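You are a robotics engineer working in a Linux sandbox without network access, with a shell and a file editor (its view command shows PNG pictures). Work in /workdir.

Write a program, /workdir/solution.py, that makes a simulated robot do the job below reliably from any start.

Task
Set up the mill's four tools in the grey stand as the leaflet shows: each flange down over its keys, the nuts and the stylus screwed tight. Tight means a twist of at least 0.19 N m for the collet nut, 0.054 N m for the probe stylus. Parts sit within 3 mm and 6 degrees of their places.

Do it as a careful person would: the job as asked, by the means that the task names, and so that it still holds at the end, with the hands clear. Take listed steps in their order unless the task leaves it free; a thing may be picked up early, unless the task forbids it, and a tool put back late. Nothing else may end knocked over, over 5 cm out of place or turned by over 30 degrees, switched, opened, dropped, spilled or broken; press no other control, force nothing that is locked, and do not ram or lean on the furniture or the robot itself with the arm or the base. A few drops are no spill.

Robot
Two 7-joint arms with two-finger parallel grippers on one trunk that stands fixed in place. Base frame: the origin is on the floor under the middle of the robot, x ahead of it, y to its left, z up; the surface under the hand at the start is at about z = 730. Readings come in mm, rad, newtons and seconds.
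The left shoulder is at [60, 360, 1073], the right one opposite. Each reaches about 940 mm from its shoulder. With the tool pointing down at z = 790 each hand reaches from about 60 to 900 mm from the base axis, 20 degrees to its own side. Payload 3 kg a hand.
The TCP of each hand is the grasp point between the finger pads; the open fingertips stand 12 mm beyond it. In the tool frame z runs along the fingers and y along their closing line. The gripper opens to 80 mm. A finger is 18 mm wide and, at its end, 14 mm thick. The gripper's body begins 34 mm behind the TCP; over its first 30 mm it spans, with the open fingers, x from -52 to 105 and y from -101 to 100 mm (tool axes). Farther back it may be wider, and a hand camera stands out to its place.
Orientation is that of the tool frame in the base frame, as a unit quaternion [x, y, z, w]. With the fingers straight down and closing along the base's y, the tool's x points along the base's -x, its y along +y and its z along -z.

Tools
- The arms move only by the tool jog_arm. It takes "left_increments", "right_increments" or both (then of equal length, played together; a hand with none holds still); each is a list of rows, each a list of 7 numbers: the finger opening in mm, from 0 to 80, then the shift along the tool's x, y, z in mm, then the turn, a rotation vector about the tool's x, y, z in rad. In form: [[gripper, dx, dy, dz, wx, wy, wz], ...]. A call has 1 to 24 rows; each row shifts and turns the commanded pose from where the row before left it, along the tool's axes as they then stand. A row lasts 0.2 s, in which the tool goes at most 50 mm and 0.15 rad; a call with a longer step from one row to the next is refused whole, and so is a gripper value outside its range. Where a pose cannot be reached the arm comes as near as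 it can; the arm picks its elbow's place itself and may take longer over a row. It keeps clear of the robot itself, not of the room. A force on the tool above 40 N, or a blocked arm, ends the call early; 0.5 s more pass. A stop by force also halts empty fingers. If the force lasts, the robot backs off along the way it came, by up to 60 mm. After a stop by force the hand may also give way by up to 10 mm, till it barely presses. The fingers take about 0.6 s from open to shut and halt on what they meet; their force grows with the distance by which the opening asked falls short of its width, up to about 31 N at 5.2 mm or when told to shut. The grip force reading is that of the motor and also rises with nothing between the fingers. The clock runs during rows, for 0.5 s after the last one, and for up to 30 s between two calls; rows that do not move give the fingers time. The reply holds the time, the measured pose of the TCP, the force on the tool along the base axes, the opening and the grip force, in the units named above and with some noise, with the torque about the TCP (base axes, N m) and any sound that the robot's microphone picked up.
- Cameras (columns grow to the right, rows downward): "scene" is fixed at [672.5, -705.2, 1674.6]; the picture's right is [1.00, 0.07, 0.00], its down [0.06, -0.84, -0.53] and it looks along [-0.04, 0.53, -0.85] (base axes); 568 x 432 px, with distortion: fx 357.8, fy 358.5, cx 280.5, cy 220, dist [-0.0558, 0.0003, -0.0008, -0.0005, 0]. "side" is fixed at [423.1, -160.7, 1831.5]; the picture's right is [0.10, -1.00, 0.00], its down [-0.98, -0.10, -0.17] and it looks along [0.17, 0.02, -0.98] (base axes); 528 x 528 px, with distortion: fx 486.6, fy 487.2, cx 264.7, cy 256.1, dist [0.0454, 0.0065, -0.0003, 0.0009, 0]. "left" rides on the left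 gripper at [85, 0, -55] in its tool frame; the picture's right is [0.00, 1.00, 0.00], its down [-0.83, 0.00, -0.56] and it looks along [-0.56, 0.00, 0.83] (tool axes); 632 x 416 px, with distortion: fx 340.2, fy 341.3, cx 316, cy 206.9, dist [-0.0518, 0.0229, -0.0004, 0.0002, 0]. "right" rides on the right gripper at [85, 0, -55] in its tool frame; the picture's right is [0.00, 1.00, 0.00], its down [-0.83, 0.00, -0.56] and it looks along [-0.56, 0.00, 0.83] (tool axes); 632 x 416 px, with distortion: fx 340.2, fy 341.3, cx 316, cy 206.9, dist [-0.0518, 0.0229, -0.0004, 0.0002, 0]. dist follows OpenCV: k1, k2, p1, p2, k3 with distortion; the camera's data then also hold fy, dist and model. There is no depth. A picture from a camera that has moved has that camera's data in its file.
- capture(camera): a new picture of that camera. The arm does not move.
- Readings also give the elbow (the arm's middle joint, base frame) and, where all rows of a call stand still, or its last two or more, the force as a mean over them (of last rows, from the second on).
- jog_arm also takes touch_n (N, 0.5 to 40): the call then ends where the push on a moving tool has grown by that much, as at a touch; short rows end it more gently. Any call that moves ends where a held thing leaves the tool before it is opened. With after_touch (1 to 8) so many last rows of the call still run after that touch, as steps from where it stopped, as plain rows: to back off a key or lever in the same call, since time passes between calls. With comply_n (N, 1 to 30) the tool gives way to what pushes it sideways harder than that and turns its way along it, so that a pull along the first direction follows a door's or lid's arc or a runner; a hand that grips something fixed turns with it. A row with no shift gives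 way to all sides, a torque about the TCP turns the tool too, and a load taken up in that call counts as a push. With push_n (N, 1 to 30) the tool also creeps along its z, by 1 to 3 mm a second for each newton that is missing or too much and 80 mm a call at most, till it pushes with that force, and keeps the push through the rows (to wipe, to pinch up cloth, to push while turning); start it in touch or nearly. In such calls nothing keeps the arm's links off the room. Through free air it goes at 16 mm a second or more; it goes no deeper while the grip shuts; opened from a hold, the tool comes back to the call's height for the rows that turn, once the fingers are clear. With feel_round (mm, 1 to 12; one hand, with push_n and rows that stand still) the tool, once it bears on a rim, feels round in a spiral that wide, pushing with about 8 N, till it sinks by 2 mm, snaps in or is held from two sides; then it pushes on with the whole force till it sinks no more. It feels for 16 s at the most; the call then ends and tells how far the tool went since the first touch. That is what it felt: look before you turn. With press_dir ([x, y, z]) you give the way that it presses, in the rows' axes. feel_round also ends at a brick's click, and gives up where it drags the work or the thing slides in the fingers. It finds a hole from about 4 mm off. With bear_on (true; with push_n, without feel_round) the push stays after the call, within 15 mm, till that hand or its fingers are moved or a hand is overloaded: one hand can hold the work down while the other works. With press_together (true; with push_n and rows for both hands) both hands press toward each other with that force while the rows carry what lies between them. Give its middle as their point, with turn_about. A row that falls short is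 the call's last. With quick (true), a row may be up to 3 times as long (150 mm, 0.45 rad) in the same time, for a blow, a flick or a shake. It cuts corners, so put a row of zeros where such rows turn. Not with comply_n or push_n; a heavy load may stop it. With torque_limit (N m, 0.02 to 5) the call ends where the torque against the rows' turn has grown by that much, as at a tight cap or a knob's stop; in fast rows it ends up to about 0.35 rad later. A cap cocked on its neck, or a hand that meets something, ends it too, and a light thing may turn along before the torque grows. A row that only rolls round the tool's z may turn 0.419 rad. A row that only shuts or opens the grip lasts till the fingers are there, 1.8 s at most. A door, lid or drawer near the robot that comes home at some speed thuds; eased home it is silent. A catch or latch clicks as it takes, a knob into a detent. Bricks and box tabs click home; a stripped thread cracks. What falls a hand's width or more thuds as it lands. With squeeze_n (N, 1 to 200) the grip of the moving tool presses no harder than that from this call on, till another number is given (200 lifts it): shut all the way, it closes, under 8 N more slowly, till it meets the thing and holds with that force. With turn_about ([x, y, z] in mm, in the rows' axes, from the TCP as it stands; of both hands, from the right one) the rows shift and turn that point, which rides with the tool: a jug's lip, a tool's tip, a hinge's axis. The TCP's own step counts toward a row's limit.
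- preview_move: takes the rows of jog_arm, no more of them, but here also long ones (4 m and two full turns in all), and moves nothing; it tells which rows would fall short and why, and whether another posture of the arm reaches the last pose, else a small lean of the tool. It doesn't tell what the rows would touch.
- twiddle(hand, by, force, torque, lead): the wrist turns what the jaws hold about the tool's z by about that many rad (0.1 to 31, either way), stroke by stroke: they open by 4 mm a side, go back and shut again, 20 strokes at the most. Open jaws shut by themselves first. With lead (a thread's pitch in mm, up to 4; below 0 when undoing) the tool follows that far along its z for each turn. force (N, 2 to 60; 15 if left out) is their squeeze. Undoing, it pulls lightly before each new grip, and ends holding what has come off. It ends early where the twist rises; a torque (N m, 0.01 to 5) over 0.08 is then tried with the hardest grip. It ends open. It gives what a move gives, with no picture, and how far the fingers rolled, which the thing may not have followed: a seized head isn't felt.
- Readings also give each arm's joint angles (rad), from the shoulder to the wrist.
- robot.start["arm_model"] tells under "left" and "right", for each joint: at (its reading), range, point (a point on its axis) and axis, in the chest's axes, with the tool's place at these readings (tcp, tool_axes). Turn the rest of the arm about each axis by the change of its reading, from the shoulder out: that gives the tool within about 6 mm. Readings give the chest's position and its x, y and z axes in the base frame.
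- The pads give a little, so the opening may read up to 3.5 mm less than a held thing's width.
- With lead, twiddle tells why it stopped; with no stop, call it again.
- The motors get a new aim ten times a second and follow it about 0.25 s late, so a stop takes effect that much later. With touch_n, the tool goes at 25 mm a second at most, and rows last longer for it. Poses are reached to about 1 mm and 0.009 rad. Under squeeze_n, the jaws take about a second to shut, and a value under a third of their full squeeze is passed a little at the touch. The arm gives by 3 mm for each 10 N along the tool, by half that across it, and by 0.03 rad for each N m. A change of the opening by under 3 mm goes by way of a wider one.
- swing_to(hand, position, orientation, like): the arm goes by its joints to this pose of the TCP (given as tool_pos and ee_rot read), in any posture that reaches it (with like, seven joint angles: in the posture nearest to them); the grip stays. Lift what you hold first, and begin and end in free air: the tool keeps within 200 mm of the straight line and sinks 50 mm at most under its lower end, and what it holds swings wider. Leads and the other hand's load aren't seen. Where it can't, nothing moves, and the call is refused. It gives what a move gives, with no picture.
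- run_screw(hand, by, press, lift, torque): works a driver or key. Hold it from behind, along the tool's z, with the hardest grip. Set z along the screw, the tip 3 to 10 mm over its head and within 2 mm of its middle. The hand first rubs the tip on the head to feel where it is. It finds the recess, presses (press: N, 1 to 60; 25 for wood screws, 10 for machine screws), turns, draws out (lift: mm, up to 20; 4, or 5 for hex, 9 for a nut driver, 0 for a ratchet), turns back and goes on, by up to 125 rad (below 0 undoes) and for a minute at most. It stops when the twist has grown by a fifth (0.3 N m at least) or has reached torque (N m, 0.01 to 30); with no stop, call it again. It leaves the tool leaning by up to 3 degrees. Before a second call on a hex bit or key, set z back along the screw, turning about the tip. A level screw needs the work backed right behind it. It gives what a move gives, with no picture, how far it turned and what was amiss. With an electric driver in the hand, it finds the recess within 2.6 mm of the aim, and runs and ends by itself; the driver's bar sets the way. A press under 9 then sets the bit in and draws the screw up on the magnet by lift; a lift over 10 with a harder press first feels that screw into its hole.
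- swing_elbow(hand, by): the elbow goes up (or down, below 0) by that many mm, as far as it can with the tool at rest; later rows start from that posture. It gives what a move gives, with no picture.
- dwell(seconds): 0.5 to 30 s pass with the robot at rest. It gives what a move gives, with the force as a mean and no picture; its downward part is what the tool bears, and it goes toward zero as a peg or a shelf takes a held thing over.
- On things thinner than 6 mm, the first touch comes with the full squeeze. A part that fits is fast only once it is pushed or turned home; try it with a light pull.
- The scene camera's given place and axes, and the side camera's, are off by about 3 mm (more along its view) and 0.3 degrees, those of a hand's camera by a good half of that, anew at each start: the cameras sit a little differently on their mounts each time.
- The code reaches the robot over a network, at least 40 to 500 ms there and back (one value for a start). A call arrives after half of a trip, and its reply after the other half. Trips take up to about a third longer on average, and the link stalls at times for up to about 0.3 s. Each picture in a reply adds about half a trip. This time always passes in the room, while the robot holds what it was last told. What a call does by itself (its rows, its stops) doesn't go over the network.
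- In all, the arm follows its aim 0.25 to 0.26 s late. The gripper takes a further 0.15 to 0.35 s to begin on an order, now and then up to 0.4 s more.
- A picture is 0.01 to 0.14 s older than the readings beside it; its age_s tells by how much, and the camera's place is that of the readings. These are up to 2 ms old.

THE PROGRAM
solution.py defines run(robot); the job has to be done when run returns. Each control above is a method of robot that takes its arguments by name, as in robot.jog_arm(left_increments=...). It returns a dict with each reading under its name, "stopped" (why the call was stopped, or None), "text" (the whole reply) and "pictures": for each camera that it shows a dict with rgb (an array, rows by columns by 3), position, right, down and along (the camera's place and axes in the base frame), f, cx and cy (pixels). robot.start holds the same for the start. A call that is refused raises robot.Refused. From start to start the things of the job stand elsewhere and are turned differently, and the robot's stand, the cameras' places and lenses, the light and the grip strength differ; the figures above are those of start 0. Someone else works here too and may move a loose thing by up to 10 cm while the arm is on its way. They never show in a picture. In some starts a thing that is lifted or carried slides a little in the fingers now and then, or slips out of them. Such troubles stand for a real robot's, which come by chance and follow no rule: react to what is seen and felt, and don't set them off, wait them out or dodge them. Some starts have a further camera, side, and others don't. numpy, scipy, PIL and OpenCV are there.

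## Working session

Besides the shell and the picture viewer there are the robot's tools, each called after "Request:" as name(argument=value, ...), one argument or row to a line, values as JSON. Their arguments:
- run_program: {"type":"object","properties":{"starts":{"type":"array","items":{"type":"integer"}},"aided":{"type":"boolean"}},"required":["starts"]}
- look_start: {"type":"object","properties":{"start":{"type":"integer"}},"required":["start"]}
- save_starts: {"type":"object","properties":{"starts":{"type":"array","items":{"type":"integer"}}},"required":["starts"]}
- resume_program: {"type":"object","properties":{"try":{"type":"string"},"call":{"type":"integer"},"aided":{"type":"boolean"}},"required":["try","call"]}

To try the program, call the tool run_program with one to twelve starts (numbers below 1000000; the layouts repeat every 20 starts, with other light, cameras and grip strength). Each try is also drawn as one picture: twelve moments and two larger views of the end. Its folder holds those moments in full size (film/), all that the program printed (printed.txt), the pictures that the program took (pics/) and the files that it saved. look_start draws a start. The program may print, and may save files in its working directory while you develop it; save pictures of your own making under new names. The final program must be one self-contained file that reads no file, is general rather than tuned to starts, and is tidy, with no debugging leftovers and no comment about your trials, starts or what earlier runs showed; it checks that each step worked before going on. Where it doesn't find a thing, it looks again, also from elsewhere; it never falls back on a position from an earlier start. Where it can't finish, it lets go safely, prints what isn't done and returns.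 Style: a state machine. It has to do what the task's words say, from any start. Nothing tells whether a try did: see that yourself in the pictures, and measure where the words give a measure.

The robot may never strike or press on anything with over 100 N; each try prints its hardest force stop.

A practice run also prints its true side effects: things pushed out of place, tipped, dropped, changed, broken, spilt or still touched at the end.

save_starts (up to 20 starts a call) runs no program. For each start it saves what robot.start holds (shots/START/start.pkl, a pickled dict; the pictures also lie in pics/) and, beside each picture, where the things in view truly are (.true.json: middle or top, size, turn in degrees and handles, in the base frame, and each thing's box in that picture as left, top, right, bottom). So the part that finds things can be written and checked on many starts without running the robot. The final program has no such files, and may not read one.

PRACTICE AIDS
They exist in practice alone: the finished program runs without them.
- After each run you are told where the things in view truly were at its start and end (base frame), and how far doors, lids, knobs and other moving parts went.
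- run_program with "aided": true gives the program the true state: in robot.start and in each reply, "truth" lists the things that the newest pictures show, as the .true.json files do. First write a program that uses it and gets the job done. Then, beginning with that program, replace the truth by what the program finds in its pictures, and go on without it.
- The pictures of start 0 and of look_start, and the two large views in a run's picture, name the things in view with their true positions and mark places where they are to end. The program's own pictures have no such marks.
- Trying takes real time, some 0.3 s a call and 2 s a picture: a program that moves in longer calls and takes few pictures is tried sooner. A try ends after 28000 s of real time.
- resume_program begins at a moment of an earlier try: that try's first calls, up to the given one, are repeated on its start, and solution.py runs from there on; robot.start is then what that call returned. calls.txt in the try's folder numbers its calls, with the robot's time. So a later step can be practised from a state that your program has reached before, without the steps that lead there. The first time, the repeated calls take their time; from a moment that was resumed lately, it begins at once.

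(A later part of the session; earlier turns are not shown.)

```bash
cd /workdir && cat src/e_*.py src/f_*.py
```

```text
# ---------------------------------------------------------------- the job's parts

class Kind(NamedTuple):
    """What there is to know about a sort of part. Heights on the part count from its foot."""
    name: str
    solid: Solid
    sink: float          # how deep it stands in the rack or tray
    grip: float          # height of the TCP for a grip from above
    width: float         # width at that grip
    body: tuple          # span of heights that a leaning hand may grip
    mouth: float         # heights of its foot above the stand's top: where it enters its place,
    caught: float        # under which it stays there when let go,
    touch: float         # where it comes to rest,
    seat: float          # and where it ends
    hidden: float        # how much of it is then out of sight
    twist: float = 0.0   # N m that it has to be tightened with


def collet_kind(paint, bore):
    return Kind(f"{paint} collet", collet_shape(paint, bore), 8, 35, 25, (21, 31), 58, 52, 36, 36, 22.5)


def cutter_kind(name, paint, width, length, point):
    solid = cutter_shape(paint, width / 2, length, point)
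    return Kind(name, solid, 20, length - 10, width, (30, length - point), 71, 65, 36, 36, 35)


CHUCK_KIND = Kind("chuck", CHUCK, 89, 141, 31.5, (126, 146), 0, -6, -89, -89, 89)
PROBE_KIND = Kind("probe", PROBE, 89, 141, 43.5, (126, 151), 0, -6, -89, -89, 89)
HOLDERS = (CHUCK_KIND, PROBE_KIND)
COLLETS = (collet_kind("red", 8), collet_kind("green", 6), collet_kind("blue", 4))
CUTTERS = (cutter_kind("end mill", "gold", 16, 74, 0.5), cutter_kind("chamfer mill", "black", 12, 70, 5.5),
           cutter_kind("drill", "steel", 8, 80, 2.6))
NUT_KIND = Kind("nut", NUT, 0, 25, 42, (1, 21), 57.4, 60, 54, 48, 0, twist=0.19)
STYLUS_KIND = Kind("stylus", STYLUS, 7, 22, 14, (7, 21.5), 77, 75, 72, 70, 7, twist=0.054)

# The leaflet's steps, as (kind of part, pocket).
LEAFLET = ([(CHUCK_KIND, pocket) for pocket in range(3)] + [(PROBE_KIND, 3)]
           + [(kind, pocket) for row in (COLLETS, CUTTERS, [NUT_KIND] * 3) for pocket, kind in enumerate(row)]
           + [(STYLUS_KIND, 3)])


class Part:
    """One part and where it was last seen. `foot` is None while its place is not known."""

    def __init__(self, kind):
        self.kind, self.solid = kind, kind.solid
        self.foot, self.axis, self.floor = None, UP, -1
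        self.slot = None
        self.pocket, self.placed, self.tight = None, False, False

    def seen_as(self, sighting):
        self.foot, self.axis, self.floor, self.slot = sighting.foot, sighting.axis, sighting.floor, None

    def at(self, height):
        return self.foot + height * self.axis

    @property
    def middle(self):
        """The middle of what can be seen of it."""
        return self.at((self.solid.length + max(self.floor, 0)) / 2)

    def skin(self, spacing):
        return to_base(Frame(self.foot, frame_along(self.axis, heading(0))), self.solid.skin(spacing))


# ---------------------------------------------------------------- room to move

@functools.lru_cache(maxsize=None)
def hand_skin(opening):
    """Points on the outside of the hand and wrist, in the tool's frame."""
    def slab(xs, ys, z, filled=False):
        points = grid(steps(*xs, 2.5), steps(*ys, 2.5), [z])
        return points if filled else points[np.isin(points[:, 0], xs) | np.isin(points[:, 1], ys)]

    slabs = []
    for z in steps(12, -34, 2.5):
        thickness = 14 + 13 * ramp(z, 2, -22)
        slabs += [slab((-9, 9), (side * opening / 2, side * (opening / 2 + thickness)), z, z == 12) for side in (-1, 1)]
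    for z in steps(-34, -100, 2.5):
        half = 18.5 + 13 * ramp(z, -34, -85)
        slabs.append(slab((-half, half), (-102, 102), z, z == -34))
    for xs, front, back in (((-52, -25), -43, -80), ((70, 107), -45, -95), ((25, 70), -58, -95)):
        slabs += [slab(xs, (-18, 18), z, z == front) for z in steps(front, back, 2.5)]
    slabs += [circle_edges(z * UP, 48 + 17 * ramp(z, -130, -170), 5).points for z in steps(-100, -320, 5)]
    return np.concatenate(slabs)


@functools.lru_cache(maxsize=None)
def hand_underside(opening, pitch, roll):
    """The hand's lowest point over each small square, at yaw 0."""
    points = hand_skin(opening) @ Pose(0, 0, pitch, roll).axes
    points = points[points[:, 2].argsort()]
    return points[np.unique(np.rint(points[:, :2] / 2.5) @ [1000, 1], return_index=True)[1]]


class Relief:
    """The height of whatever stands on each square millimetre of the bench."""
    CORNER = np.array(AREA)[:, 0]

    def __init__(self, heights):
        self.heights = heights

    @classmethod
    def cells(cls, points):
        cells = np.clip(np.rint(points[..., :2] - cls.CORNER), 0, np.ptp(AREA, axis=1) - 1).astype(int)
        return cells[..., 0], cells[..., 1]

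    def at(self, points):
        return self.heights[self.cells(points)]

    def widened(self, margin):
        reach = np.arange(-int(margin), int(margin) + 1)
        return Relief(cv2.dilate(self.heights, (np.hypot(*np.meshgrid(reach, reach)) <= margin).astype(np.uint8)))

    def add(self, part):
        points = part.skin(0.7)
        np.maximum.at(self.heights, self.cells(points), points[:, 2])
        return self

    def lowest(self, pose, opening, load=None):
        """How low the TCP may go over the pose's spot. `load` is the tool-frame skin of what is held."""
        points = hand_underside(round(opening), round(pose.pitch), round(pose.roll))
        if load is not None:
            points = np.concatenate([points, load @ pose._replace(yaw=0).axes])
        points = points @ np.array([heading(pose.yaw), heading(pose.yaw + 90), UP])
        return float((self.at(pose.place + points) - points[:, 2]).max())

    def room(self, pose, opening, load=None):
        return pose.place[2] - self.lowest(pose, opening, load)

    def above(self, pose, opening, margin, load=None):
        """The pose, raised if need be to keep that margin over everything, even what is between the fingers."""
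        return pose.raised(max(0.0, margin - min(self.room(pose, gap, load) for gap in (0, opening))))

    def obstruction(self, point, radius, eye):
        """How many mm of the way from a thing of that radius to the eye are blocked."""
        way = point + unit(eye - point) * np.arange(2 * radius + 5, np.linalg.norm(eye - point), 4)[:, None]
        return 4 * int((self.at(way) > way[:, 2] + 1).sum())


class World:
    """The bench with its fixtures and parts."""

    def __init__(self):
        self.bench = 730.0
        self.stand, self.rack, self.tray = Stand(), Fixture("gold", 84, 80, 94), Fixture("white", 94, 92, 24)
        self.parts = [Part(kind) for kind, _ in LEAFLET]
        self.holes = []      # rims of the holes that the parts stood in

    @property
    def fixtures(self):
        return [fixture for fixture in (self.tray, self.rack, self.stand) if fixture.frame is not None]

    def rest_on(self, bench):
        self.bench = bench
        for fixture in self.fixtures:
            fixture.frame.place[2] = bench + fixture.height

    def home(self, kind):
        return self.rack if kind in HOLDERS else self.tray

    def surface(self, points):
        """The points dropped onto the fixture or the bench under them."""
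        heights = np.full(points.shape[:-1], self.bench)
        for fixture in self.fixtures:
            heights = np.where(fixture.covers(points), fixture.frame.place[2], heights)
        return np.concatenate([points[..., :2], heights[..., None]], -1)

    def built_up(self, points):
        """From 0 to 1: how far the points lie on the leaflet's side or at the ends of the bench."""
        along, behind = np.moveaxis(to_local(self.stand.frame, points)[..., :2], -1, 0)
        return np.maximum(ramp(behind, 120, 310) * (abs(along) < 330), abs(along) > 650)

    def relief(self, without=None):
        """The bench as the hand meets it."""
        xs, ys = (np.arange(*span) for span in AREA)
        built_up = self.built_up(grid(xs, ys, [0.0])).reshape(len(xs), len(ys))
        relief = Relief((self.bench + 270 * built_up).astype(np.float32))
        for fixture in self.fixtures:
            feet = [(fixture.corners((14, 14 * (fixture is self.rack))), self.bench + 7)] * (fixture is not self.tray)
            for corners, height in feet + [(fixture.corners(), fixture.frame.place[2])]:
                cv2.fillConvexPoly(relief.heights, np.stack(Relief.cells(corners)[::-1], 1).astype(np.int32), height)
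        for part in self.parts:
            if part is not without and part.foot is not None:
                relief.add(part)
        return relief

    def taken(self, sighting, part):
        """Whether the sighting lies where another part is known to be."""
        middle = sighting.foot + sighting.axis * (part.solid.length + max(sighting.floor, 0)) / 2
        for other in self.parts:
            if other is not part and other.foot is not None and (other.pocket is None or other.pocket != part.pocket):
                along = np.clip((middle - other.foot) @ other.axis, 0, other.solid.length)
                if np.linalg.norm(middle - other.at(along)) < other.solid.radius * 0.8 + 2:
                    return True
        return False

    def lane(self, point, solid):
        """The nearest point of the free strip in front of the stand. The longer the part, the farther this keeps
        from the bench's edge; it also keeps off the tray's rim."""
        frame = self.stand.frame
        spot = to_base(frame, np.array([to_local(frame, point)[0], solid.length / 3 - 172, -self.stand.height]))
        inward = spot + 45 * frame.axes[1]
        return inward if self.tray.covers(inward) else spot

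    def way_out(self, points, hand):
        """The shift that draws these points out from under the stand, on the hand's side."""
        stand = self.stand
        across, rise = to_local(stand.frame, hand)[1:]
        depths = -np.sign(across) * to_local(stand.frame, points[stand.covers(points)])[:, 1]
        if rise > 0 or not len(depths):
            return np.zeros(3)
        return np.sign(across) * (depths.max() + stand.half[1] + 15) * stand.frame.axes[1]

    def centre(self, pocket):
        """The point of the stand's top that lies on the axis of what has been built in this pocket."""
        nominal = self.stand.pocket(pocket)
        feet = [part.foot for part in self.parts if part.placed and part.pocket == pocket]
        return np.r_[np.mean([nominal] + feet + feet[-1:], 0)[:2], nominal[2]]

    def heed_news(self, view, earlier):
        """Makes the view heed only such edges as are not in the earlier picture, nor those of known things."""
        view.heeded = new_edges(view, earlier, self.bench + 30)
        for rim in self.holes:
            view.discount(rim, 0.55)
        for part in self.parts:
            if part.foot is not None:
                skin = part.skin(2)
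                view.discount(skin[(skin - part.foot) @ part.axis > part.floor], 0.0)

    def resting_spots(self, points):
        """Where a thing over these points may rest: on a fixture, on the bench, or on the bench under the stand."""
        under = points[self.stand.covers(points)] * [1, 1, 0] + self.bench * UP
        return np.concatenate([self.surface(points), under])

    def leads(self, part, views):
        """Sightings of the part, best first, wherever the views heed something within the arm's reach."""
        spots = self.resting_spots(grid(*(np.arange(*span, 3.0) for span in AREA), [0.0]))
        spots = spots[in_reach(spots) & (self.built_up(spots) < 0.5)]
        marked, shown = np.zeros((2, len(spots)))
        for view in views:
            pixels = view.project(spots + part.solid.radius * UP)
            blobs = cv2.morphologyEx(view.heeded, cv2.MORPH_CLOSE, np.ones((9, 9), np.uint8))
            marked += view.read(cv2.morphologyEx(blobs, cv2.MORPH_OPEN, np.ones((3, 3), np.uint8)), pixels)
            shown += view.read(view.clear, pixels)
        spots = spots[(marked > 0) & (marked >= 0.3 * shown)]
        tiles, found = np.rint(spots / 48) @ [1, 100, 10000], []
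        for tile in np.unique(tiles):
            here = spots[tiles == tile]
            middle = here.mean(0)
            near = sorted((view for view in views if view.read(view.clear, view.project(middle))),
                          key=lambda view: np.linalg.norm(view.eye - middle))[:3]
            if len(here) > 2 and near:
                found += hunt(part.solid, here, near, 2, 1500 + 15 * len(here))
        return sorted(found, key=lambda sighting: -sighting.score)

    def close_look(self, part, views):
        """The best sighting of the part about where it is thought to be, in any attitude; None if there is none."""
        kind, solid = part.kind, part.solid
        mounted = np.linalg.norm((part.foot - self.centre(part.pocket))[:2]) < 12
        shifts = grid(steps(-10, 10, 2), steps(-10, 10, 2), np.arange(-8, 13, 2) if mounted else [0])
        found = sightings(solid, part.at(solid.length / 2) + shifts, part.axis, part.floor, views, LOOSE, 3)
        best = self.likeliest(part, found, views, mounted)
        if best.score < SURE or tilt(part.axis) > 5:
            for view, rim in itertools.product(views, self.holes):
                view.discount(rim, 0.55)
            spots = part.at(max(part.floor, 0)) + grid(steps(-8, 8, 1), steps(-8, 8, 1), [0])
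            if not mounted:
                spots = self.resting_spots(part.middle + grid(steps(-20, 20, 1), steps(-20, 20, 1), [0]))
                spots = spots[np.abs(spots[:, 2] - part.middle[2]) < solid.length / 2 + 30]
            other = self.likeliest(part, hunt(solid, spots, views, 4, 8000), views, mounted)
            best = other if other.score * (0.85 if part.floor > 0 else 1.0) > best.score else best
        if best.score < LIKELY:
            return None
        if kind in CUTTERS and best.floor < 0 and not fluted_end_up(solid, best, views):
            return best._replace(foot=best.foot + best.axis * solid.length, axis=-best.axis)
        return best

    def likeliest(self, part, found, views, mounted):
        """The best of these sightings. Each is also tried at rest, which is likelier than any other attitude."""
        solid, options = part.solid, [Sighting(0.0, part.foot, part.axis, part.floor)]
        for sighting in found:
            middle, floor = sighting.foot + sighting.axis * solid.length / 2, sighting.floor
            options.append(sighting._replace(score=sighting.score * (0.9 if mounted else 0.8)))
            if mounted:
                options.append(polish(solid, middle - UP * solid.length / 2, UP, floor, views, UPRIGHT))
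                continue
            level = heading(bearing(sighting.axis))
            shifts = grid([0], steps(-5, 5, 1), steps(-8, 8, 1)) @ frame_along(level, UP)
            for rise in solid.rests[np.abs(np.degrees(np.arccos(solid.rests)) - tilt(sighting.axis)) < 35]:
                axis = math.sqrt(1 - rise ** 2) * level + rise * UP
                height = rest_height(solid, axis[None])[0] - part.kind.sink * (floor > 0)
                centre = min(self.resting_spots(middle[None]) + height * UP, key=lambda spot: abs(spot[2] - middle[2]))
                options += sightings(solid, centre + shifts, axis, floor, views, LYING if abs(rise) < 1 else STANDING, 1)
        return max(options, key=lambda option: option.score * (not self.taken(option, part)))


# ---------------------------------------------------------------- the arm

class Trouble(Exception):
    """A step did not go as planned."""


class Dropped(Trouble):
    """The held part has left the fingers."""


def between(start, end, stride, turn=8.0):
    """Poses from just after `start` to `end`, at most `stride` mm and `turn` degrees apart."""
    shift, turns = end.place - start.place, np.subtract(end[1:], start[1:])
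    angle = math.hypot(turns[0], turns[1], turns[2]) + 0.4 * min(abs(turns[0]), abs(turns[1])) * bool(start.roll or end.roll)
    count = max(1, math.ceil(max(np.linalg.norm(shift) / stride, angle / turn)))
    return [Pose(start.place + share * shift, *(start[1:] + share * turns)) for share in np.arange(1, count + 1) / count]


def rows_through(frame, poses, grip):
    rows = []
    for pose in poses:
        turn = Rotation.from_matrix(frame.axes @ pose.axes.T).as_rotvec()
        rows.append([round(float(value), 6) for value in (grip, *to_local(frame, pose.place), *turn)])
        frame = pose
    return rows


def yaw_range(place):
    """The yaws that the right wrist can take over this place."""
    middle = bearing(place - SHOULDER) + 42
    return middle - 146, middle + 146


def turnable(yaws, place):
    low, high = yaw_range(place)
    return yaws[(low <= yaws) & (yaws <= high)]


class Arm:
    """One arm. `aim` is its commanded pose, which rows count from; `frame` is the measured one."""
    STOPS = (("left the tool", "lost"), ("as much as was asked", "touch"), ("torque grew", "twist"))

    def __init__(self, robot, side):
        self.robot, self.side, self.reply = robot, side, robot.start
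        self.grip, self.holding = 80.0, False
        self.aim, self.yaw = self.frame, 0.0

    def reading(self, name):
        return np.array(self.reply[f"{self.side}_{name}"], float)

    @property
    def frame(self):
        return Frame(self.reading("tool_pos"), Rotation.from_quat(self.reading("ee_rot")).as_matrix().T)

    @property
    def opening(self):
        return float(self.reading("opening"))

    @property
    def pose(self):
        axes = self.aim.axes
        pitch, roll = np.degrees([math.atan2(-axes[0, 2], -axes[2, 2]), math.asin(axes[1, 2])]).round(6)
        return Pose(self.aim.place, self.yaw + wrap(bearing(axes[1]) - 90 - self.yaw), pitch, roll)

    def jog(self, rows, **options):
        """Plays rows. Returns None, or why they ended early: lost, touch, twist or blocked."""
        self.reply = self.robot.jog_arm(**{f"{self.side}_increments": rows}, **options)
        if self.reply["stopped"] is None and "out of reach" not in self.reply["text"]:
            return None
        return next((name for words, name in self.STOPS if words in self.reply["text"]), "blocked")

    def play(self, poses, about=None, **options):
        """Goes through the poses, a row each. `about` is a tool-frame point that the rows only turn around."""
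        for first in range(0, len(poses), 24):
            batch, start = poses[first:first + 24], self.aim
            rows = rows_through(start, batch, self.grip)
            if about is not None:
                rows = [[row[0], 0.0, 0.0, 0.0, *row[4:]] for row in rows]
                options["turn_about"] = [float(value) for value in about]
            stop = self.jog(rows, **options)
            self.aim, self.yaw = batch[-1], batch[-1].yaw
            if stop or "push_n" in options:
                now = self.frame
                self.aim, self.yaw = now, max(batch, key=lambda pose: (pose.axes * now.axes).sum()).yaw
                if stop == "touch":
                    way = [start] + batch
                    k = min(range(len(batch)), key=lambda k: np.linalg.norm(way[k].place + way[k + 1].place - 2 * now.place))
                    line = unit(way[k + 1].place - way[k].place)
                    self.aim = batch[k].shifted(line * ((now.place - batch[k].place) @ line))
            self.check_hold(stop)
            if stop:
                return stop
        return None

    def check_hold(self, stop):
        if self.holding and stop == "lost":
            self.jog([[0.0] * 7])
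        if self.holding and self.opening < 2.5:
            self.holding = False
            raise Dropped("it slipped out of the fingers")

    def move(self, poses, **options):
        """As play, for a way that should be free."""
        stop = self.play(poses, **options)
        if stop:
            raise Trouble(f"the arm was stopped ({stop})")

    def feel(self, pose, force, stride=5.0):
        """Goes slowly to the pose. True if it touches something on the way."""
        stop = self.play(between(self.pose, pose, stride), touch_n=force)
        if stop not in (None, "touch"):
            raise Trouble(f"the arm was stopped ({stop})")
        return stop == "touch"

    def settle(self):
        """Takes out the offset of the measured place; right only after a gentle move through free air."""
        offset = self.frame.place - self.aim.place
        self.aim = Frame(self.aim.place + offset * (0.5 + 0.5 * ramp(np.abs(offset), 0.7, 1.5)), self.aim.axes)

    def open(self, opening):
        self.grip, self.holding = float(min(opening, 80)), False
        self.jog([[self.grip] + [0.0] * 6])

    def shut(self, width):
        """Closes gently on a thing of that width, and then with the full force."""
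        self.grip = 0.0
        if self.jog([[opening] + [0.0] * 6 for opening in (width + 3.0, width - 3.0, 0.0)]):
            self.jog([[0.0] * 7])
        self.holding = self.opening > 2.5

    def twist(self):
        """The torque about the vertical, averaged over a short rest."""
        readings = [self.reading("ft_torque")[2]]
        for _ in range(2):
            self.reply = self.robot.dwell(seconds=0.5)
            readings.append(self.reading("ft_torque")[2])
        return float(np.mean(readings))

    def can_reach(self, *poses):
        way = [self.pose]
        for pose in poses:
            way += between(way[-1], pose, 400, 60)
        try:
            reply = self.robot.preview_move(**{f"{self.side}_increments": rows_through(self.aim, way[1:], self.grip)})
        except self.robot.Refused:
            return False
        return "fall short" not in reply["text"]

    def look(self, camera):
        return View(self.robot.capture(camera=self.side)["pictures"][self.side], camera, self.frame, self.opening)
```

```bash
cd /workdir && cat src/g_*.py
```

```text
# ---------------------------------------------------------------- plans

def taut(way):
    """The corners, after the first pose, of a string drawn tight over these evenly spaced poses."""
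    heights = np.array([pose.place[2] for pose in way])
    excess = heights - np.linspace(heights[0], heights[-1], len(way))
    peak = excess.argmax()
    return taut(way[:peak + 1]) + taut(way[peak:]) if excess[peak] > 2 else way[-1:]


def route(start, goals, relief, opening, load=None):
    """The corners of the shortest way over the goals that keeps 15 mm above the relief, and on to the last goal."""
    corners = [start]
    for goal in goals:
        way = [relief.above(pose, opening, 15, load) for pose in corners[-1:] + between(corners[-1], goal, 8, 5)]
        corners += way[:1] + taut(way)
    return corners[1:] + goals[-1:]


def viewpoint(point, yaw, distance, pitch=0.0):
    """The pose from which the camera has the point in the middle of its picture."""
    pose = Pose(point, yaw, pitch)
    return pose.shifted(-(CAMERA_PLACE + distance * CAMERA_AXIS) @ pose.axes)


def viewpoints(point, radius, relief, yaw, distance):
    """Two poses, the first near the given yaw, that show a thing from different sides."""
    roomy, options = relief.widened(12), []
    for turn in steps(*yaw_range(point), 15):
        for extra in range(0, 300, 15):
            pose = viewpoint(point, turn, distance + extra)
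            if roomy.room(pose, 80) > 15:
                break
        blocked = relief.obstruction(point, radius, to_base(pose, CAMERA_PLACE))
        options.append((2 * extra + 1000 * bool(blocked) + 10 * blocked + 5000 * (not in_reach(pose.place, 25)), pose))
    first = min(options, key=lambda option: option[0] + abs(option[1].yaw - yaw))[1]
    others = [option for option in options if 70 < abs(option[1].yaw - first.yaw) < 150]
    return first, min(others, key=lambda option: option[0] + abs(option[1].yaw - first.yaw) + abs(option[1].yaw) / 4)[1]


class Hold(namedtuple("Hold", "foot axis slot")):
    """Where a held part is in the tool's frame; `slot` is the bearing of its slots less the hand's yaw."""

    @classmethod
    def of(cls, hand, foot, axis, slot=None):
        """The fingers centre the part and turn it square to their closing line."""
        foot, axis = to_local(hand, foot), hand.axes @ axis
        height, square = -foot @ axis, unit(axis * [1, 0, 1])
        return cls((foot + height * axis) * [1, 0, 1] - height * square, square, slot)

    @property
    def pitch(self):
        """The pitch of the hand that stands the part upright."""
        pitch = math.degrees(math.atan2(-self.axis[0], -self.axis[2]))
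        return pitch if abs(pitch) > 1.5 else 0.0

    def pose(self, foot, yaw, pitch=None):
        pose = Pose(foot, yaw, self.pitch if pitch is None else pitch)
        return pose.shifted(-self.foot @ pose.axes)

    def swung(self, degrees):
        """The hold after the part has swung round the line between the pads."""
        pivot, turn = self.foot + self.axis * ((PAD - self.foot) @ self.axis), turned([0, math.radians(degrees), 0])
        return self._replace(foot=pivot + turn @ (self.foot - pivot), axis=turn @ self.axis)

    def skin(self, solid):
        return to_base(Frame(self.foot, frame_along(self.axis, (0, 1, 0))), solid.skin(3))


Grip = namedtuple("Grip", "merit pose opening width hold")


def attitude(pose):
    return round(pose.yaw / 25), round(pose.pitch / 10), round(pose.roll / 10)


def visit(pose):
    """The way down to the pose and up again."""
    return pose.raised(60), pose, pose.raised(60)


def pad_chord(hold, span):
    """How much of that span of the part's heights lies between the pads."""
    points = hold.foot + np.arange(*span, 0.5)[:, None] * hold.axis
    return 0.5 * np.sum((np.abs(points[:, 0]) < 9) & (points[:, 2] > -6) & (points[:, 2] < 12))


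def end_grips(part, relief, margin):
    """Grips from beyond the part's top, along its axis. They keep the fingers over a holder's slots or between them."""
    opening, axis = min(80, part.kind.width + 2 * margin + 3), part.axis
    yaws = bearing(axis) + 10 * np.arange(-45, 45) if part.slot is None else part.slot + 15 + 30 * np.arange(-18, 18)
    for yaw in turnable(yaws, part.foot):
        ahead, aside = -axis @ heading(yaw), -axis @ heading(yaw + 90)
        pitch, roll = np.degrees([math.atan2(ahead, math.hypot(aside, axis[2])), math.atan2(aside, axis[2])])
        pose = Pose(part.at(part.kind.grip), yaw, pitch, roll)
        if -50 <= pitch <= 30 and abs(roll) < 30 and relief.room(pose, opening) > 0.5:
            hold = Hold.of(pose, part.foot, axis, None if part.slot is None else part.slot - yaw)
            yield Grip(-0.5 * abs(roll) - 0.005 * abs(yaw - 20), pose, opening, part.kind.width, hold)


def side_grips(part, relief, margin):
    """Grips across the part's body. A holder that is lifted like this swings down."""
    kind, heavy = part.kind, part.kind in HOLDERS
    yaws = turnable(bearing(part.axis) + 8 * np.arange(-60, 60), part.foot)
    for yaw, roll in grid(yaws, (0, -15, 15, -25, 25) if heavy else [0]):
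        askew = abs(part.axis @ Pose(0, yaw, 0, roll).axes[1])
        opening = 80 if roll else min(80, kind.width + 2 * margin + 3)
        places = grid(np.arange(-55.0, 31.0, 5), steps(kind.body[0] + 3, kind.body[1] + 6 * (not heavy), 4))
        for pitch, height in places if askew < 0.15 else ():
            pose = Pose(part.at(height), yaw, pitch, roll)
            pose = pose.shifted(-5 * pose.axes[2])
            raised = max(0.0, 0.7 - relief.room(pose, opening))
            pose = pose.raised(raised)
            hold = Hold.of(pose, part.foot, part.axis)
            chord = pad_chord(hold, kind.body)
            if chord >= 5 and (raised < 3 or not heavy):
                merit = (min(chord, 12) - 30 * askew - 0.005 * abs(yaw - 20) - 0.03 * abs(pitch) - 0.1 * abs(roll)
                         - 0.08 * abs(hold.pitch) - (0.4 if heavy else 0.05) * abs(height - np.mean(kind.body)))
                if heavy:
                    hold = Hold.of(pose._replace(roll=0.0), part.at(height) - height * UP, UP)
                yield Grip(merit, pose, opening, kind.width, hold)


def rough_grips(part, relief, margin):
    """Grips anywhere on a lying part, which may turn it as they close: good only for laying it somewhere else."""
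    solid = part.solid
    for yaw in turnable(np.arange(-360.0, 360, 10), part.foot) if 45 < tilt(part.axis) < 135 else ():
        askew = abs(part.axis @ heading(yaw + 90))
        for pitch, height in grid((-40, -20, 0, 15, 30), steps(2, solid.length - 2, solid.length / 12)):
            pose = Pose(part.at(height), yaw, pitch)
            pose = pose.shifted(-5 * pose.axes[2])
            pose = pose.raised(max(0.0, 0.7 - relief.room(pose, 80)))
            hold = Hold.of(pose, part.foot, part.axis)
            chord = pad_chord(hold, (0, solid.length))
            if chord >= 5 and askew < 0.99:
                merit = min(chord, 12) - 8 * askew - 0.03 * abs(pitch) - 12 * abs(height / solid.length - 0.5)
                yield Grip(merit, pose, 80, None, hold)


class Landing(namedtuple("Landing", "yaw last_yaw short")):
    """The hand's yaw as it arrives and after turning the part, and by how much it stays too high."""

    @property
    def turns(self):
        return self.yaw != self.last_yaw


def shortfalls(relief, hold, foot, yaws, opening):
    """For each yaw: by how much the hand is kept from bringing the upright part's foot to this point."""
    return np.array([max(0.0, 1.8 - relief.room(hold.pose(foot, yaw), opening)) for yaw in yaws])


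def sweep(relief, hold, foot, opening, allowed):
    """The widest turn that the hand can make round the upright part, at most `allowed` mm too high."""
    yaws = steps(*yaw_range(foot), 4)
    short = shortfalls(relief, hold, foot, yaws, opening)
    runs, count = ndimage.label(short <= allowed)
    best = max((runs == run for run in range(1, count + 1)), default=None,
               key=lambda run: np.ptp(yaws[run]) - 0.2 * abs(yaws[run].mean()))
    if best is None or np.ptp(yaws[best]) < 45:
        return None
    return Landing(yaws[best].max(), yaws[best].min(), short[best].max())


def landings(relief, kind, hold, centre, key_bearing, opening):
    """Up to three ways in which the hand can bring a part, held like this, to its place; the handiest first."""
    foot, found = centre + kind.touch * UP, []
    if abs(hold.pitch) > (47 if kind.twist else 92):
        return []
    if kind.twist:
        turn = sweep(relief, hold, foot, opening, 0.0)
        return [turn._replace(yaw=min(turn.yaw, turn.last_yaw + 120))] if turn else []
    yaws = steps(*yaw_range(centre), 10) if hold.slot is None else key_bearing - hold.slot + 180 * np.arange(-4, 5)
    yaws = turnable(yaws, centre)
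    handy = bearing(centre - SHOULDER) + 180 * (hold.pitch < 0) if abs(hold.pitch) > 20 else 0.0
    short = shortfalls(relief, hold, foot, yaws, opening)
    for k in np.argsort(short + 0.02 * np.abs(yaws - handy)):
        if short[k] < min(12, kind.caught - kind.touch - 1) and all(abs(yaws[k] - other.yaw) > 35 for other in found):
            found.append(Landing(yaws[k], yaws[k], short[k]))
    return found[:3]


def screwing_holds(kind):
    """The grips for turning a part that stands on its thread, the handiest first."""
    for pitch in (0.0, -35.0, -40.0, 40.0):
        pose = Pose(UP * (kind.body[1] - 4 if pitch else kind.grip), 0.0, pitch)
        yield Hold.of(pose.shifted(-8 * pose.axes[2]) if pitch else pose, np.zeros(3), UP)


def laying(relief, world, part, hold, opening):
    """A pose that lays the held part on a free spot where it can be gripped well; None if there is none."""
    pitch, options = min((wrap(hold.pitch + side) for side in (-90, 90)), key=abs), []
    load, middle = hold.skin(part.solid), hold.foot + hold.axis * part.solid.length / 2
    for pocket in (2, 3, 1) if -62 < pitch < 38 else ():
        spot = world.lane(world.stand.pocket(pocket), part.solid)
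        for yaw in steps(*yaw_range(spot), 15):
            pose = Pose(spot, yaw, float(np.clip(pitch, -55, 35)))
            pose = pose.shifted(-middle @ pose.axes)
            pose = pose.raised(-relief.room(pose, opening, load))
            fall = to_base(pose, load)[:, 2].min() - world.bench
            backward = hold.axis @ pose.axes @ world.stand.frame.axes[1]
            if fall < 10:
                options.append((fall - 4 * abs(backward) + 2 * backward, fall, pose))
    for _, fall, pose in sorted(options, key=lambda option: option[0]):
        laid = Part(part.kind)
        laid.foot, laid.axis = to_base(pose, hold.foot) - fall * UP, hold.axis @ pose.axes
        if any(abs(grip.hold.pitch) < 82 for grip in side_grips(laid, relief, 4)):
            return pose
    return None
```

```bash
cd /workdir && cat src/h_*.py
```

```text
# ---------------------------------------------------------------- the state machine

ATTEMPTS = 26      # at one step of the leaflet
PROBES = [np.zeros(3)] + [radius * heading(angle) for radius, count in ((1.2, 6), (2.4, 10), (3.6, 14))
                          for angle in np.arange(count) * 360.0 / count]


class Job:
    """Each state does one thing, checks it, and returns the next state."""

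    def __init__(self, robot):
        self.robot, self.arm, self.camera, self.world = robot, Arm(robot, "right"), Camera(), World()
        self.steps, self.undone = list(LEAFLET), []
        self.references, self.leads, self.tried = [], [], []
        self.part = self.grip = self.hold = self.landing = self.resting_pose = None
        self.attempts = 0

    def run(self):
        state = self.survey
        while state:
            try:
                state = state()
            except (Trouble, self.robot.Refused) as trouble:
                print(f"Trouble in {state.__name__}{f' ({self.part.kind.name})' if self.part else ''}: {trouble}")
                state = self.finish if state == self.give_up or not self.part else self.recover

    # ---- moving and looking

    @property
    def load(self):
        return self.hold.skin(self.part.solid) if self.arm.holding else None

    def surroundings(self, margin):
        """The relief of everything that is not in the hand."""
        return self.world.relief(without=self.part if self.arm.holding else None).widened(margin)

    def travel(self, *goals):
        """Goes to the last pose by way of the others, as low as is safe."""
        arm, poses = self.arm, [self.arm.pose]
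        for corner in route(arm.pose, list(goals), self.surroundings(12), arm.opening if arm.holding else arm.grip, self.load):
            if np.linalg.norm(corner.place - poses[-1].place) > 0.01 or corner[1:] != poses[-1][1:]:
                poses += between(poses[-1], corner, 45)
        arm.move(poses[1:])

    def lower(self, pose, slack):
        """Brings the open hand down to the pose, gently, and at most `slack` mm short of it."""
        arm = self.arm
        above = self.surroundings(12).above(pose, arm.grip, 3)
        self.travel(above.raised(15))
        if not arm.feel(above, 6):
            arm.settle()
            arm.feel(pose, 6, stride=4)
        if arm.frame.place[2] > pose.place[2] + slack:
            raise Trouble("the fingers met something")

    def take(self, width):
        """Closes the fingers on something of that width; with None, of any width."""
        arm = self.arm
        arm.shut(width or self.part.kind.width)
        if not arm.holding or width and not -4 < arm.opening - width < 1.5:
            arm.holding = False
            raise Trouble("the fingers did not close on it")

    def let_go(self, opening, rise=10):
        """Opens the fingers, and rises until they have room to open fully."""
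        arm = self.arm
        arm.open(opening)
        self.hold = None
        clear = self.surroundings(12).above(arm.pose.raised(rise), 80, 10)
        if not in_reach(clear.place, 15):
            clear = clear.shifted(40 * unit(SHOULDER - clear.place))
        arm.play(between(arm.pose, clear, 25))
        arm.grip = 80.0

    def look_from(self, pose):
        self.travel(pose)
        return self.arm.look(self.camera)

    def inspect(self, point, radius, distance=155):
        """Two close pictures of a thing, from different sides."""
        poses = viewpoints(point, radius, self.world.relief(), self.arm.pose.yaw, distance)
        return [self.look_from(pose) for pose in poses]

    # ---- getting to know the bench

    def survey(self):
        left, world = Arm(self.robot, "left"), self.world
        left.move(between(left.pose, Pose(np.array([450.0, 480.0, 1100.0]), 0.0, 0.0), 45))
        for spots in (((600, -480), (600, -180), (590, 90)), ((480, 150), (480, -200), (480, -650), (720, -350))):
            for x, y in spots:
                pose = Pose(np.array([x, y, 1100.0]), 0.0, -20.0)
                self.arm.move(between(self.arm.pose, pose, 45))
                self.references.append((pose, self.arm.look(self.camera)))
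            views = [view for _, view in self.references]
            self.camera.balance(views)
            self.camera.align(views)
            if all([find_fixture(fixture, views, world.bench) for fixture in (world.stand, world.rack, world.tray)]):
                world.stand.face(views)
                return self.calibrate
        raise Trouble("the stand, the rack or the tray was not found")

    def calibrate(self):
        """Feels the height of the stand, then fits the stand and the camera's mount to pictures from all sides."""
        arm, world, stand = self.arm, self.world, self.world.stand
        spot = Pose(to_base(stand.frame, np.array([0, -28, 12])), bearing(stand.frame.axes[1]), 0.0)
        arm.grip = 0.0
        arm.move(between(arm.pose, spot.raised(200), 45) + between(spot.raised(200), spot.raised(25), 45))
        if not arm.feel(spot.raised(-20), 4, stride=2.5):
            raise Trouble("the stand's top was not felt")
        world.rest_on(arm.frame.place[2] - 12.4 - stand.height)
        arm.grip = 80.0
        views = [view for _, view in self.references]
        views += [self.look_from(viewpoint(stand.frame.place, yaw, 195)) for yaw in steps(*yaw_range(spot.place), 100)]
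        self.camera.align(views)
        fit = fit_edges(stand.outline, stand.frame, views, (5, 5, 0, 0, 0, 0.05), (3, 3, 3, 0.01, 0.01, 0.01),
                        (8, 6, 4, 3, 2, 2, 1.5, 1.5))
        if fit.support < 0.6:
            raise Trouble("the stand does not look as it should")
        stand.frame, self.camera.mount = fit.frame, fit.mount
        for fixture in (world.rack, world.tray):
            find_fixture(fixture, views, world.bench)
        return self.take_stock

    def take_stock(self):
        """Notes the parts that stand in the rack and the tray."""
        world = self.world
        for yaw in (60.0, -15.0):
            pose = viewpoint(world.tray.frame.place + 20 * UP, yaw, 240, -10.0)
            self.references.append((pose, self.look_from(pose)))
        for kind in sorted({part.kind for part in world.parts}, key=lambda kind: (-kind.solid.radius, kind.name)):
            found = self.at_home(kind, [view for _, view in self.references])
            for part in (part for part in world.parts if part.kind is kind):
                for sighting in found:
                    if part.foot is None and sighting.score > LIKELY and not world.taken(sighting, part):
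                        part.seen_as(sighting)
        world.holes = [circle_edges(part.at(part.kind.sink), part.solid.radius + 2, 3).points
                       for part in world.parts if part.kind.sink and part.foot is not None]
        return self.choose

    def at_home(self, kind, views):
        """Sightings of such a part standing in its rack or tray, in pictures taken from the reference poses."""
        fixture = self.world.home(kind)
        spans = [steps(-half, half, 2.5) for half in fixture.half - 8]
        centres = to_base(fixture.frame, grid(*spans, [kind.solid.length / 2 - kind.sink]))
        return sightings(kind.solid, centres, UP, kind.sink - 1, views[:-2] if kind in HOLDERS else views[-2:], STANDING, 8)

    # ---- finding the next part

    def choose(self):
        if not self.steps:
            return self.finish
        kind, pocket = self.steps.pop(0)
        goal = self.world.stand.pocket(pocket)
        self.part = min((part for part in self.world.parts if part.kind is kind and part.pocket is None),
                        key=lambda part: np.inf if part.foot is None else np.linalg.norm(part.foot - goal))
        self.part.pocket, self.attempts, self.leads, self.tried = pocket, 0, [], []
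        return self.search if self.part.foot is None else self.locate

    def locate(self):
        """Takes a close look where the part is thought to be."""
        part = self.part
        views = self.inspect(part.middle, part.solid.radius)
        sighting = self.world.close_look(part, views)
        if sighting is None:
            return self.follow_lead if self.leads else self.search
        part.seen_as(sighting)
        if part.kind in HOLDERS and tilt(part.axis) < 6:
            part.slot = slot_bearing(part.foot, views)
        self.leads = []
        return self.judge

    def search(self):
        """Takes the survey's pictures again, and hunts for the part wherever they have changed."""
        part, world = self.part, self.world
        self.attempts += 3
        if self.attempts > ATTEMPTS:
            return self.give_up
        part.foot = None
        views = [self.look_from(pose) for pose, _ in self.references]
        found = [sighting for sighting in self.at_home(part.kind, views) if sighting.score > LIKELY]
        for view, (_, earlier) in zip(views, self.references):
            world.heed_news(view, earlier)
        found += world.leads(part, views) + [self.in_place()]
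        self.leads = []
        for sighting in sorted(found, key=lambda sighting: -sighting.score * 0.8 ** len(self.tried_at(sighting.foot, 20))):
            if not world.taken(sighting, part) and all(np.linalg.norm(sighting.foot - lead.foot) > 25 for lead in self.leads):
                self.leads.append(sighting)
        del self.leads[6:]
        return self.follow_lead

    def follow_lead(self):
        self.part.seen_as(self.leads.pop(0))
        return self.locate

    def in_place(self):
        """The part as it would stand if it had just been put in its place."""
        kind = self.part.kind
        return Sighting(LIKELY, self.world.centre(self.part.pocket) + kind.touch * UP, UP, kind.hidden - 1)

    def tried_at(self, foot, radius):
        """The hand's poses in this step's earlier grips on a part that was seen about here."""
        return [pose for earlier, pose in self.tried if np.linalg.norm(earlier - foot) < radius]

    def judge(self):
        """Decides from the part's pose what is left to do with it."""
        part, kind = self.part, self.part.kind
        offset = part.foot - self.world.centre(part.pocket)
        centred = np.linalg.norm(offset[:2]) < 2.5 and tilt(part.axis) < 4
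        if centred and abs(offset[2] - kind.seat) < 2 and (part.tight or not kind.twist):
            part.placed = True
            return self.choose
        self.attempts += 1
        if self.attempts > ATTEMPTS:
            return self.give_up
        return self.screw if kind.twist and centred and offset[2] < kind.touch + 1.5 else self.grasp

    # ---- bringing it to its place

    def landings(self, relief, kind, hold, opening):
        stand = self.world.stand.frame
        return landings(relief, kind, hold, self.world.centre(self.part.pocket), bearing(stand.axes[0]), opening)

    def reachable(self, plans, hold, *way):
        """The first of these landings that the arm can reach by way of those poses."""
        mouth = self.world.centre(self.part.pocket) + self.part.kind.mouth * UP
        return next((plan for plan in plans if self.arm.can_reach(*way, hold.pose(mouth, plan.yaw))), None)

    def grips(self, style):
        """All grips of that style: the roomy ones first, and those that have been tried here later."""
        relief, tried = self.world.relief(), [attitude(pose) for pose in self.tried_at(self.part.foot, 4)]
        for margin in (7, 4, 1.5):
            yield from sorted(style(self.part, relief.widened(margin), margin),
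                              key=lambda grip: 4 * tried.count(attitude(grip.pose)) - grip.merit)

    def direct_grip(self, style, kind):
        """A grip from which the part can go to its place, and the landing for it."""
        others, plans, unreachable = self.world.relief(without=self.part).widened(2), {}, set()
        for grip in self.grips(style):
            hold = grip.hold
            alike = (round(hold.pitch), *np.rint(hold.foot), hold.slot, grip.opening)
            if alike not in plans:
                plans[alike] = self.landings(others, kind, hold, grip.opening)
            if plans[alike] and attitude(grip.pose) not in unreachable:
                if plan := self.reachable(plans[alike], hold, *visit(grip.pose)):
                    return grip, plan, grip.pose
                unreachable.add(attitude(grip.pose))
        return None

    def interim_grip(self, style):
        """A grip from which the part can be laid handier, and the pose that does so."""
        others, useless = self.world.relief(without=self.part).widened(8), set()
        for grip in self.grips(style):
            if (attitude(grip.pose), round(grip.hold.pitch)) not in useless:
                spot = laying(others, self.world, self.part, grip.hold, grip.opening)
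                if spot and self.arm.can_reach(*visit(grip.pose), spot):
                    return grip, None, spot
                useless.add((attitude(grip.pose), round(grip.hold.pitch)))
        return None

    def plan_grip(self):
        kind = self.part.kind
        plan = (self.direct_grip(end_grips, kind) or self.direct_grip(side_grips, kind)
                or kind.twist and self.direct_grip(side_grips, kind._replace(twist=0.0))
                or self.interim_grip(side_grips) or self.interim_grip(rough_grips))
        if not plan:
            raise Trouble("there is no room to grip it")
        return plan

    def grasp(self):
        self.grip, self.landing, self.resting_pose = self.plan_grip()
        self.tried.append((self.part.foot, self.grip.pose))
        self.arm.grip = self.grip.opening
        self.lower(self.grip.pose, 3)
        self.take(self.grip.width)
        self.hold = Hold.of(self.arm.frame, self.part.foot, self.part.axis, self.grip.hold.slot)
        return self.lift

    def lift(self):
        arm = self.arm
        way_out = self.world.way_out(to_base(arm.pose, self.load), arm.pose.place)
        if way_out.any():
            arm.feel(arm.pose.shifted(way_out).raised(4), 22)
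        hangs = self.landing and self.part.kind in HOLDERS and self.hold.slot is None
        if hangs:
            self.hold = self.grip.hold
        if arm.feel(self.surroundings(3).above(arm.pose.raised(8), arm.opening, 8, self.load), 22):
            arm.holding = False
            raise Trouble("it is stuck")
        return self.straighten if hangs else self.carry if self.landing else self.set_down

    def straighten(self):
        """Finds out how a holder has come to hang in the fingers."""
        self.travel(self.surroundings(12).above(self.arm.pose._replace(roll=0.0), self.arm.opening, 15, self.load))
        self.check_hold(steps(-75, 75, 1.5))
        plans = self.landings(self.surroundings(2), self.part.kind, self.hold, self.grip.opening)
        self.landing = self.reachable(plans, self.hold)
        return self.carry if self.landing else self.set_down

    def carry(self):
        """Takes the part over its pocket; if it is upright, by way of the strip in front of the stand."""
        world, hold, opening, here = self.world, self.hold, self.arm.opening, self.arm.pose
        centre, relief, way = world.centre(self.part.pocket), self.surroundings(12), []
        if np.linalg.norm((here.place - centre)[:2]) > 60 and tilt(self.part.axis) < 10:
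            turning = world.lane(centre, self.part.solid)
            yaw = min((self.landing.yaw, bearing(world.stand.frame.axes[1])),
                      key=lambda yaw: max(0.0, -relief.room(hold.pose(turning + 15 * UP, yaw), opening)))
            first = Pose(world.lane(here.place, self.part.solid), yaw if abs(yaw - here.yaw) < 50 else here.yaw, 0.0)
            way = [hold.pose(world.lane(pose.place, self.part.solid), pose.yaw)
                   for pose in [first] + between(first, Pose(turning, yaw, 0.0), 70, 90)]
        self.travel(*way, relief.above(hold.pose(centre, self.landing.yaw), opening, 18, self.load))
        return self.insert

    def check_hold(self, swings=(0.0,)):
        """Measures how far the part has slid along its axis, and by which of these angles it has swung."""
        solid, view = self.part.solid, self.arm.look(self.camera)
        holds, slides = [self.hold.swung(swing) for swing in swings], solid.length / 2 + steps(-16, 4, 0.5)[:, None]
        centres = np.concatenate([to_base(view.hand, hold.foot + slides * hold.axis) for hold in holds])
        axes = np.repeat([hold.axis @ view.hand.axes for hold in holds], len(slides), 0)
        for sighting in sightings(solid, centres, axes, -1, [view], HELD, 2)[:1]:
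            hold = Hold.of(view.hand, sighting.foot, sighting.axis, self.hold.slot)
            if sighting.score > LIKELY and np.linalg.norm(hold.foot - self.hold.foot) > 2:
                self.hold = hold

    def height(self):
        """How high the held part's foot is over the stand."""
        return to_base(self.arm.frame, self.hold.foot)[2] - self.world.stand.frame.place[2]

    def insert(self):
        """Lowers the part into its place, feeling round for the opening if it lands on the rim."""
        arm, kind, yaw = self.arm, self.part.kind, self.landing.yaw
        centre = self.world.centre(self.part.pocket)
        if not arm.feel(self.hold.pose(centre + (kind.mouth + 4) * UP, yaw), 5):
            arm.settle()
        for shift in PROBES:
            foot = centre + shift + (kind.touch + self.landing.short - 5) * UP
            goal = Pose(foot - self.hold.foot @ arm.frame.axes, yaw, self.hold.pitch)
            arm.move([goal.raised(arm.pose.place[2] - goal.place[2])])
            arm.feel(goal, 4 + 2 * (kind in HOLDERS), stride=3.5)
            if self.height() > kind.touch + self.landing.short + 4 and not shift.any():
                self.check_hold()
            if self.entered(centre + shift):
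                break
            arm.move(between(arm.pose, arm.pose.raised(4), 10))
        else:
            raise Trouble("it does not go in")
        self.part.seen_as(self.in_place())
        if self.landing.turns:
            return self.screw
        self.let_go(self.grip.opening)
        return self.locate

    def entered(self, centre):
        """Works the part home from where it has touched. False if it stands on the rim instead."""
        arm, kind = self.arm, self.part.kind
        if self.landing.turns:
            if self.height() < kind.mouth + 2.5:
                self.turn_pressing(self.landing.last_yaw, 8, 2.5)
                if self.height() < kind.mouth - 2 or arm.feel(arm.pose.raised(3), 4, stride=1.5):
                    return True
                arm.move(between(arm.pose, self.hold.pose(centre + (kind.mouth + 2) * UP, self.landing.yaw), 10))
            return False
        for swing in (-4, 4, 0) if kind in HOLDERS and self.hold.slot is not None else ():
            if kind.seat + 2.5 < self.height() < kind.seat + 12:
                self.turn_pressing(self.landing.yaw + swing, 0.9, 5)
        return self.height() < kind.caught

    def turn_pressing(self, yaw, pace, force):
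        """Turns the held part round its axis while pressing it down."""
        arm = self.arm
        foot = to_base(arm.aim, self.hold.foot)
        arm.play([self.hold.pose(foot, turn) for turn in steps(arm.pose.yaw, yaw, pace)[1:]], about=self.hold.foot,
                 push_n=force, press_dir=[float(value) for value in -self.hold.axis])

    def set_down(self):
        """Puts the part where it was taken from, or on a free spot."""
        arm, part, pose = self.arm, self.part, self.resting_pose
        self.travel(self.surroundings(3).above(pose, arm.opening, 15, self.load))
        arm.feel(pose.raised(-1), 4)
        if pose is not self.grip.pose:
            part.seen_as(Sighting(0.0, to_base(pose, self.hold.foot), self.hold.axis @ pose.axes, -1))
        self.let_go(self.grip.opening)
        return self.locate

    # ---- screwing

    def plan_strokes(self):
        part, kind = self.part, self.part.kind
        foot = self.world.centre(part.pocket) + kind.seat * UP
        relief = self.world.relief(without=part).widened(2)
        for hold in screwing_holds(kind):
            for allowed in (1, 3.5, 6):
                plan = sweep(relief, hold, foot, kind.width + 11, allowed)
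                if plan and self.arm.can_reach(hold.pose(foot, plan.yaw), hold.pose(foot, plan.last_yaw)):
                    return hold, foot + plan.short * UP, plan
        raise Trouble("there is no room to turn it")

    def screw(self):
        """Turns the part stroke by stroke until it is tight."""
        arm, part, kind = self.arm, self.part, self.part.kind
        hold, foot, plan = self.plan_strokes()
        start, opening = hold.pose(foot, plan.yaw), kind.width + 11
        about, pace = (hold.foot, 8) if hold.pitch else (None, 17)
        arm.open(opening)
        self.hold = None
        self.lower(start, 2)
        for _ in range(math.ceil(7 * 360 / (plan.yaw - plan.last_yaw))):
            arm.settle()
            arm.move([start])
            self.take(kind.width)
            stroke = [hold.pose(foot, yaw) for yaw in steps(plan.yaw, plan.last_yaw, pace)[1:]]
            if arm.play(stroke, about, torque_limit=max(0.1, kind.twist)):
                part.tight = self.tighten(hold, foot, plan.last_yaw)
            if part.tight:
                part.foot = foot - plan.short * UP
                self.let_go(opening)
                return self.locate
            arm.open(opening)
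            arm.move([hold.pose(foot, yaw) for yaw in steps(arm.pose.yaw, plan.yaw, pace)])
        raise Trouble("it does not get tight")

    def tighten(self, hold, foot, last_yaw):
        """Turns on in small steps. True once the part has twice borne a third more twist than is asked."""
        arm, wanted, borne = self.arm, 1.35 * self.part.kind.twist, 0
        for yaw in np.arange(arm.pose.yaw - 3, max(last_yaw, arm.pose.yaw - 65), -3):
            arm.move([hold.pose(foot, yaw)])
            borne += arm.reading("ft_torque")[2] > 0.7 * wanted and arm.twist() > wanted
            if borne == 2 or arm.reading("ft_torque")[2] > 2 * wanted + 0.05:
                return True
        return False

    # ---- mishaps, and the end

    def recover(self):
        """Puts down what is held, frees the hand, and looks for the part where it is likeliest to be."""
        arm, part = self.arm, self.part
        self.attempts += 1
        if self.attempts > ATTEMPTS:
            return self.give_up
        if arm.holding and self.hold:
            return self.set_down
        next_state = self.search if part.foot is None or len(self.tried_at(part.foot, 4)) > 1 else self.locate
        if self.hold and np.linalg.norm((arm.frame.place - self.in_place().foot)[:2]) < 40:
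            part.seen_as(self.in_place())
            next_state = self.locate
        elif self.hold and np.linalg.norm((arm.frame.place - self.grip.pose.place)[:2]) > 30:
            next_state = self.search
        self.let_go(max(arm.grip, arm.opening + 10), rise=60)
        return next_state

    def give_up(self):
        """Leaves this step, and those that build on it, undone."""
        pocket = self.part.pocket
        self.undone += [(self.part.kind, pocket)] + [step for step in self.steps if step[1] == pocket]
        self.steps = [step for step in self.steps if step[1] != pocket]
        if self.arm.holding and self.hold:
            self.arm.feel(self.arm.pose.raised(-250), 4)
        self.let_go(self.arm.opening + 10)
        return self.choose

    def finish(self):
        arm = self.arm
        arm.open(max(arm.grip, arm.opening + 8))
        arm.play(between(arm.pose, arm.pose.raised(max(10.0, self.world.bench + 300 - arm.pose.place[2])), 30))
        for kind, pocket in self.undone + self.steps:
            print(f"Not done: the {kind.name} of pocket {pocket + 1}")
        return None


def run(robot):
    Job(robot).run()
```

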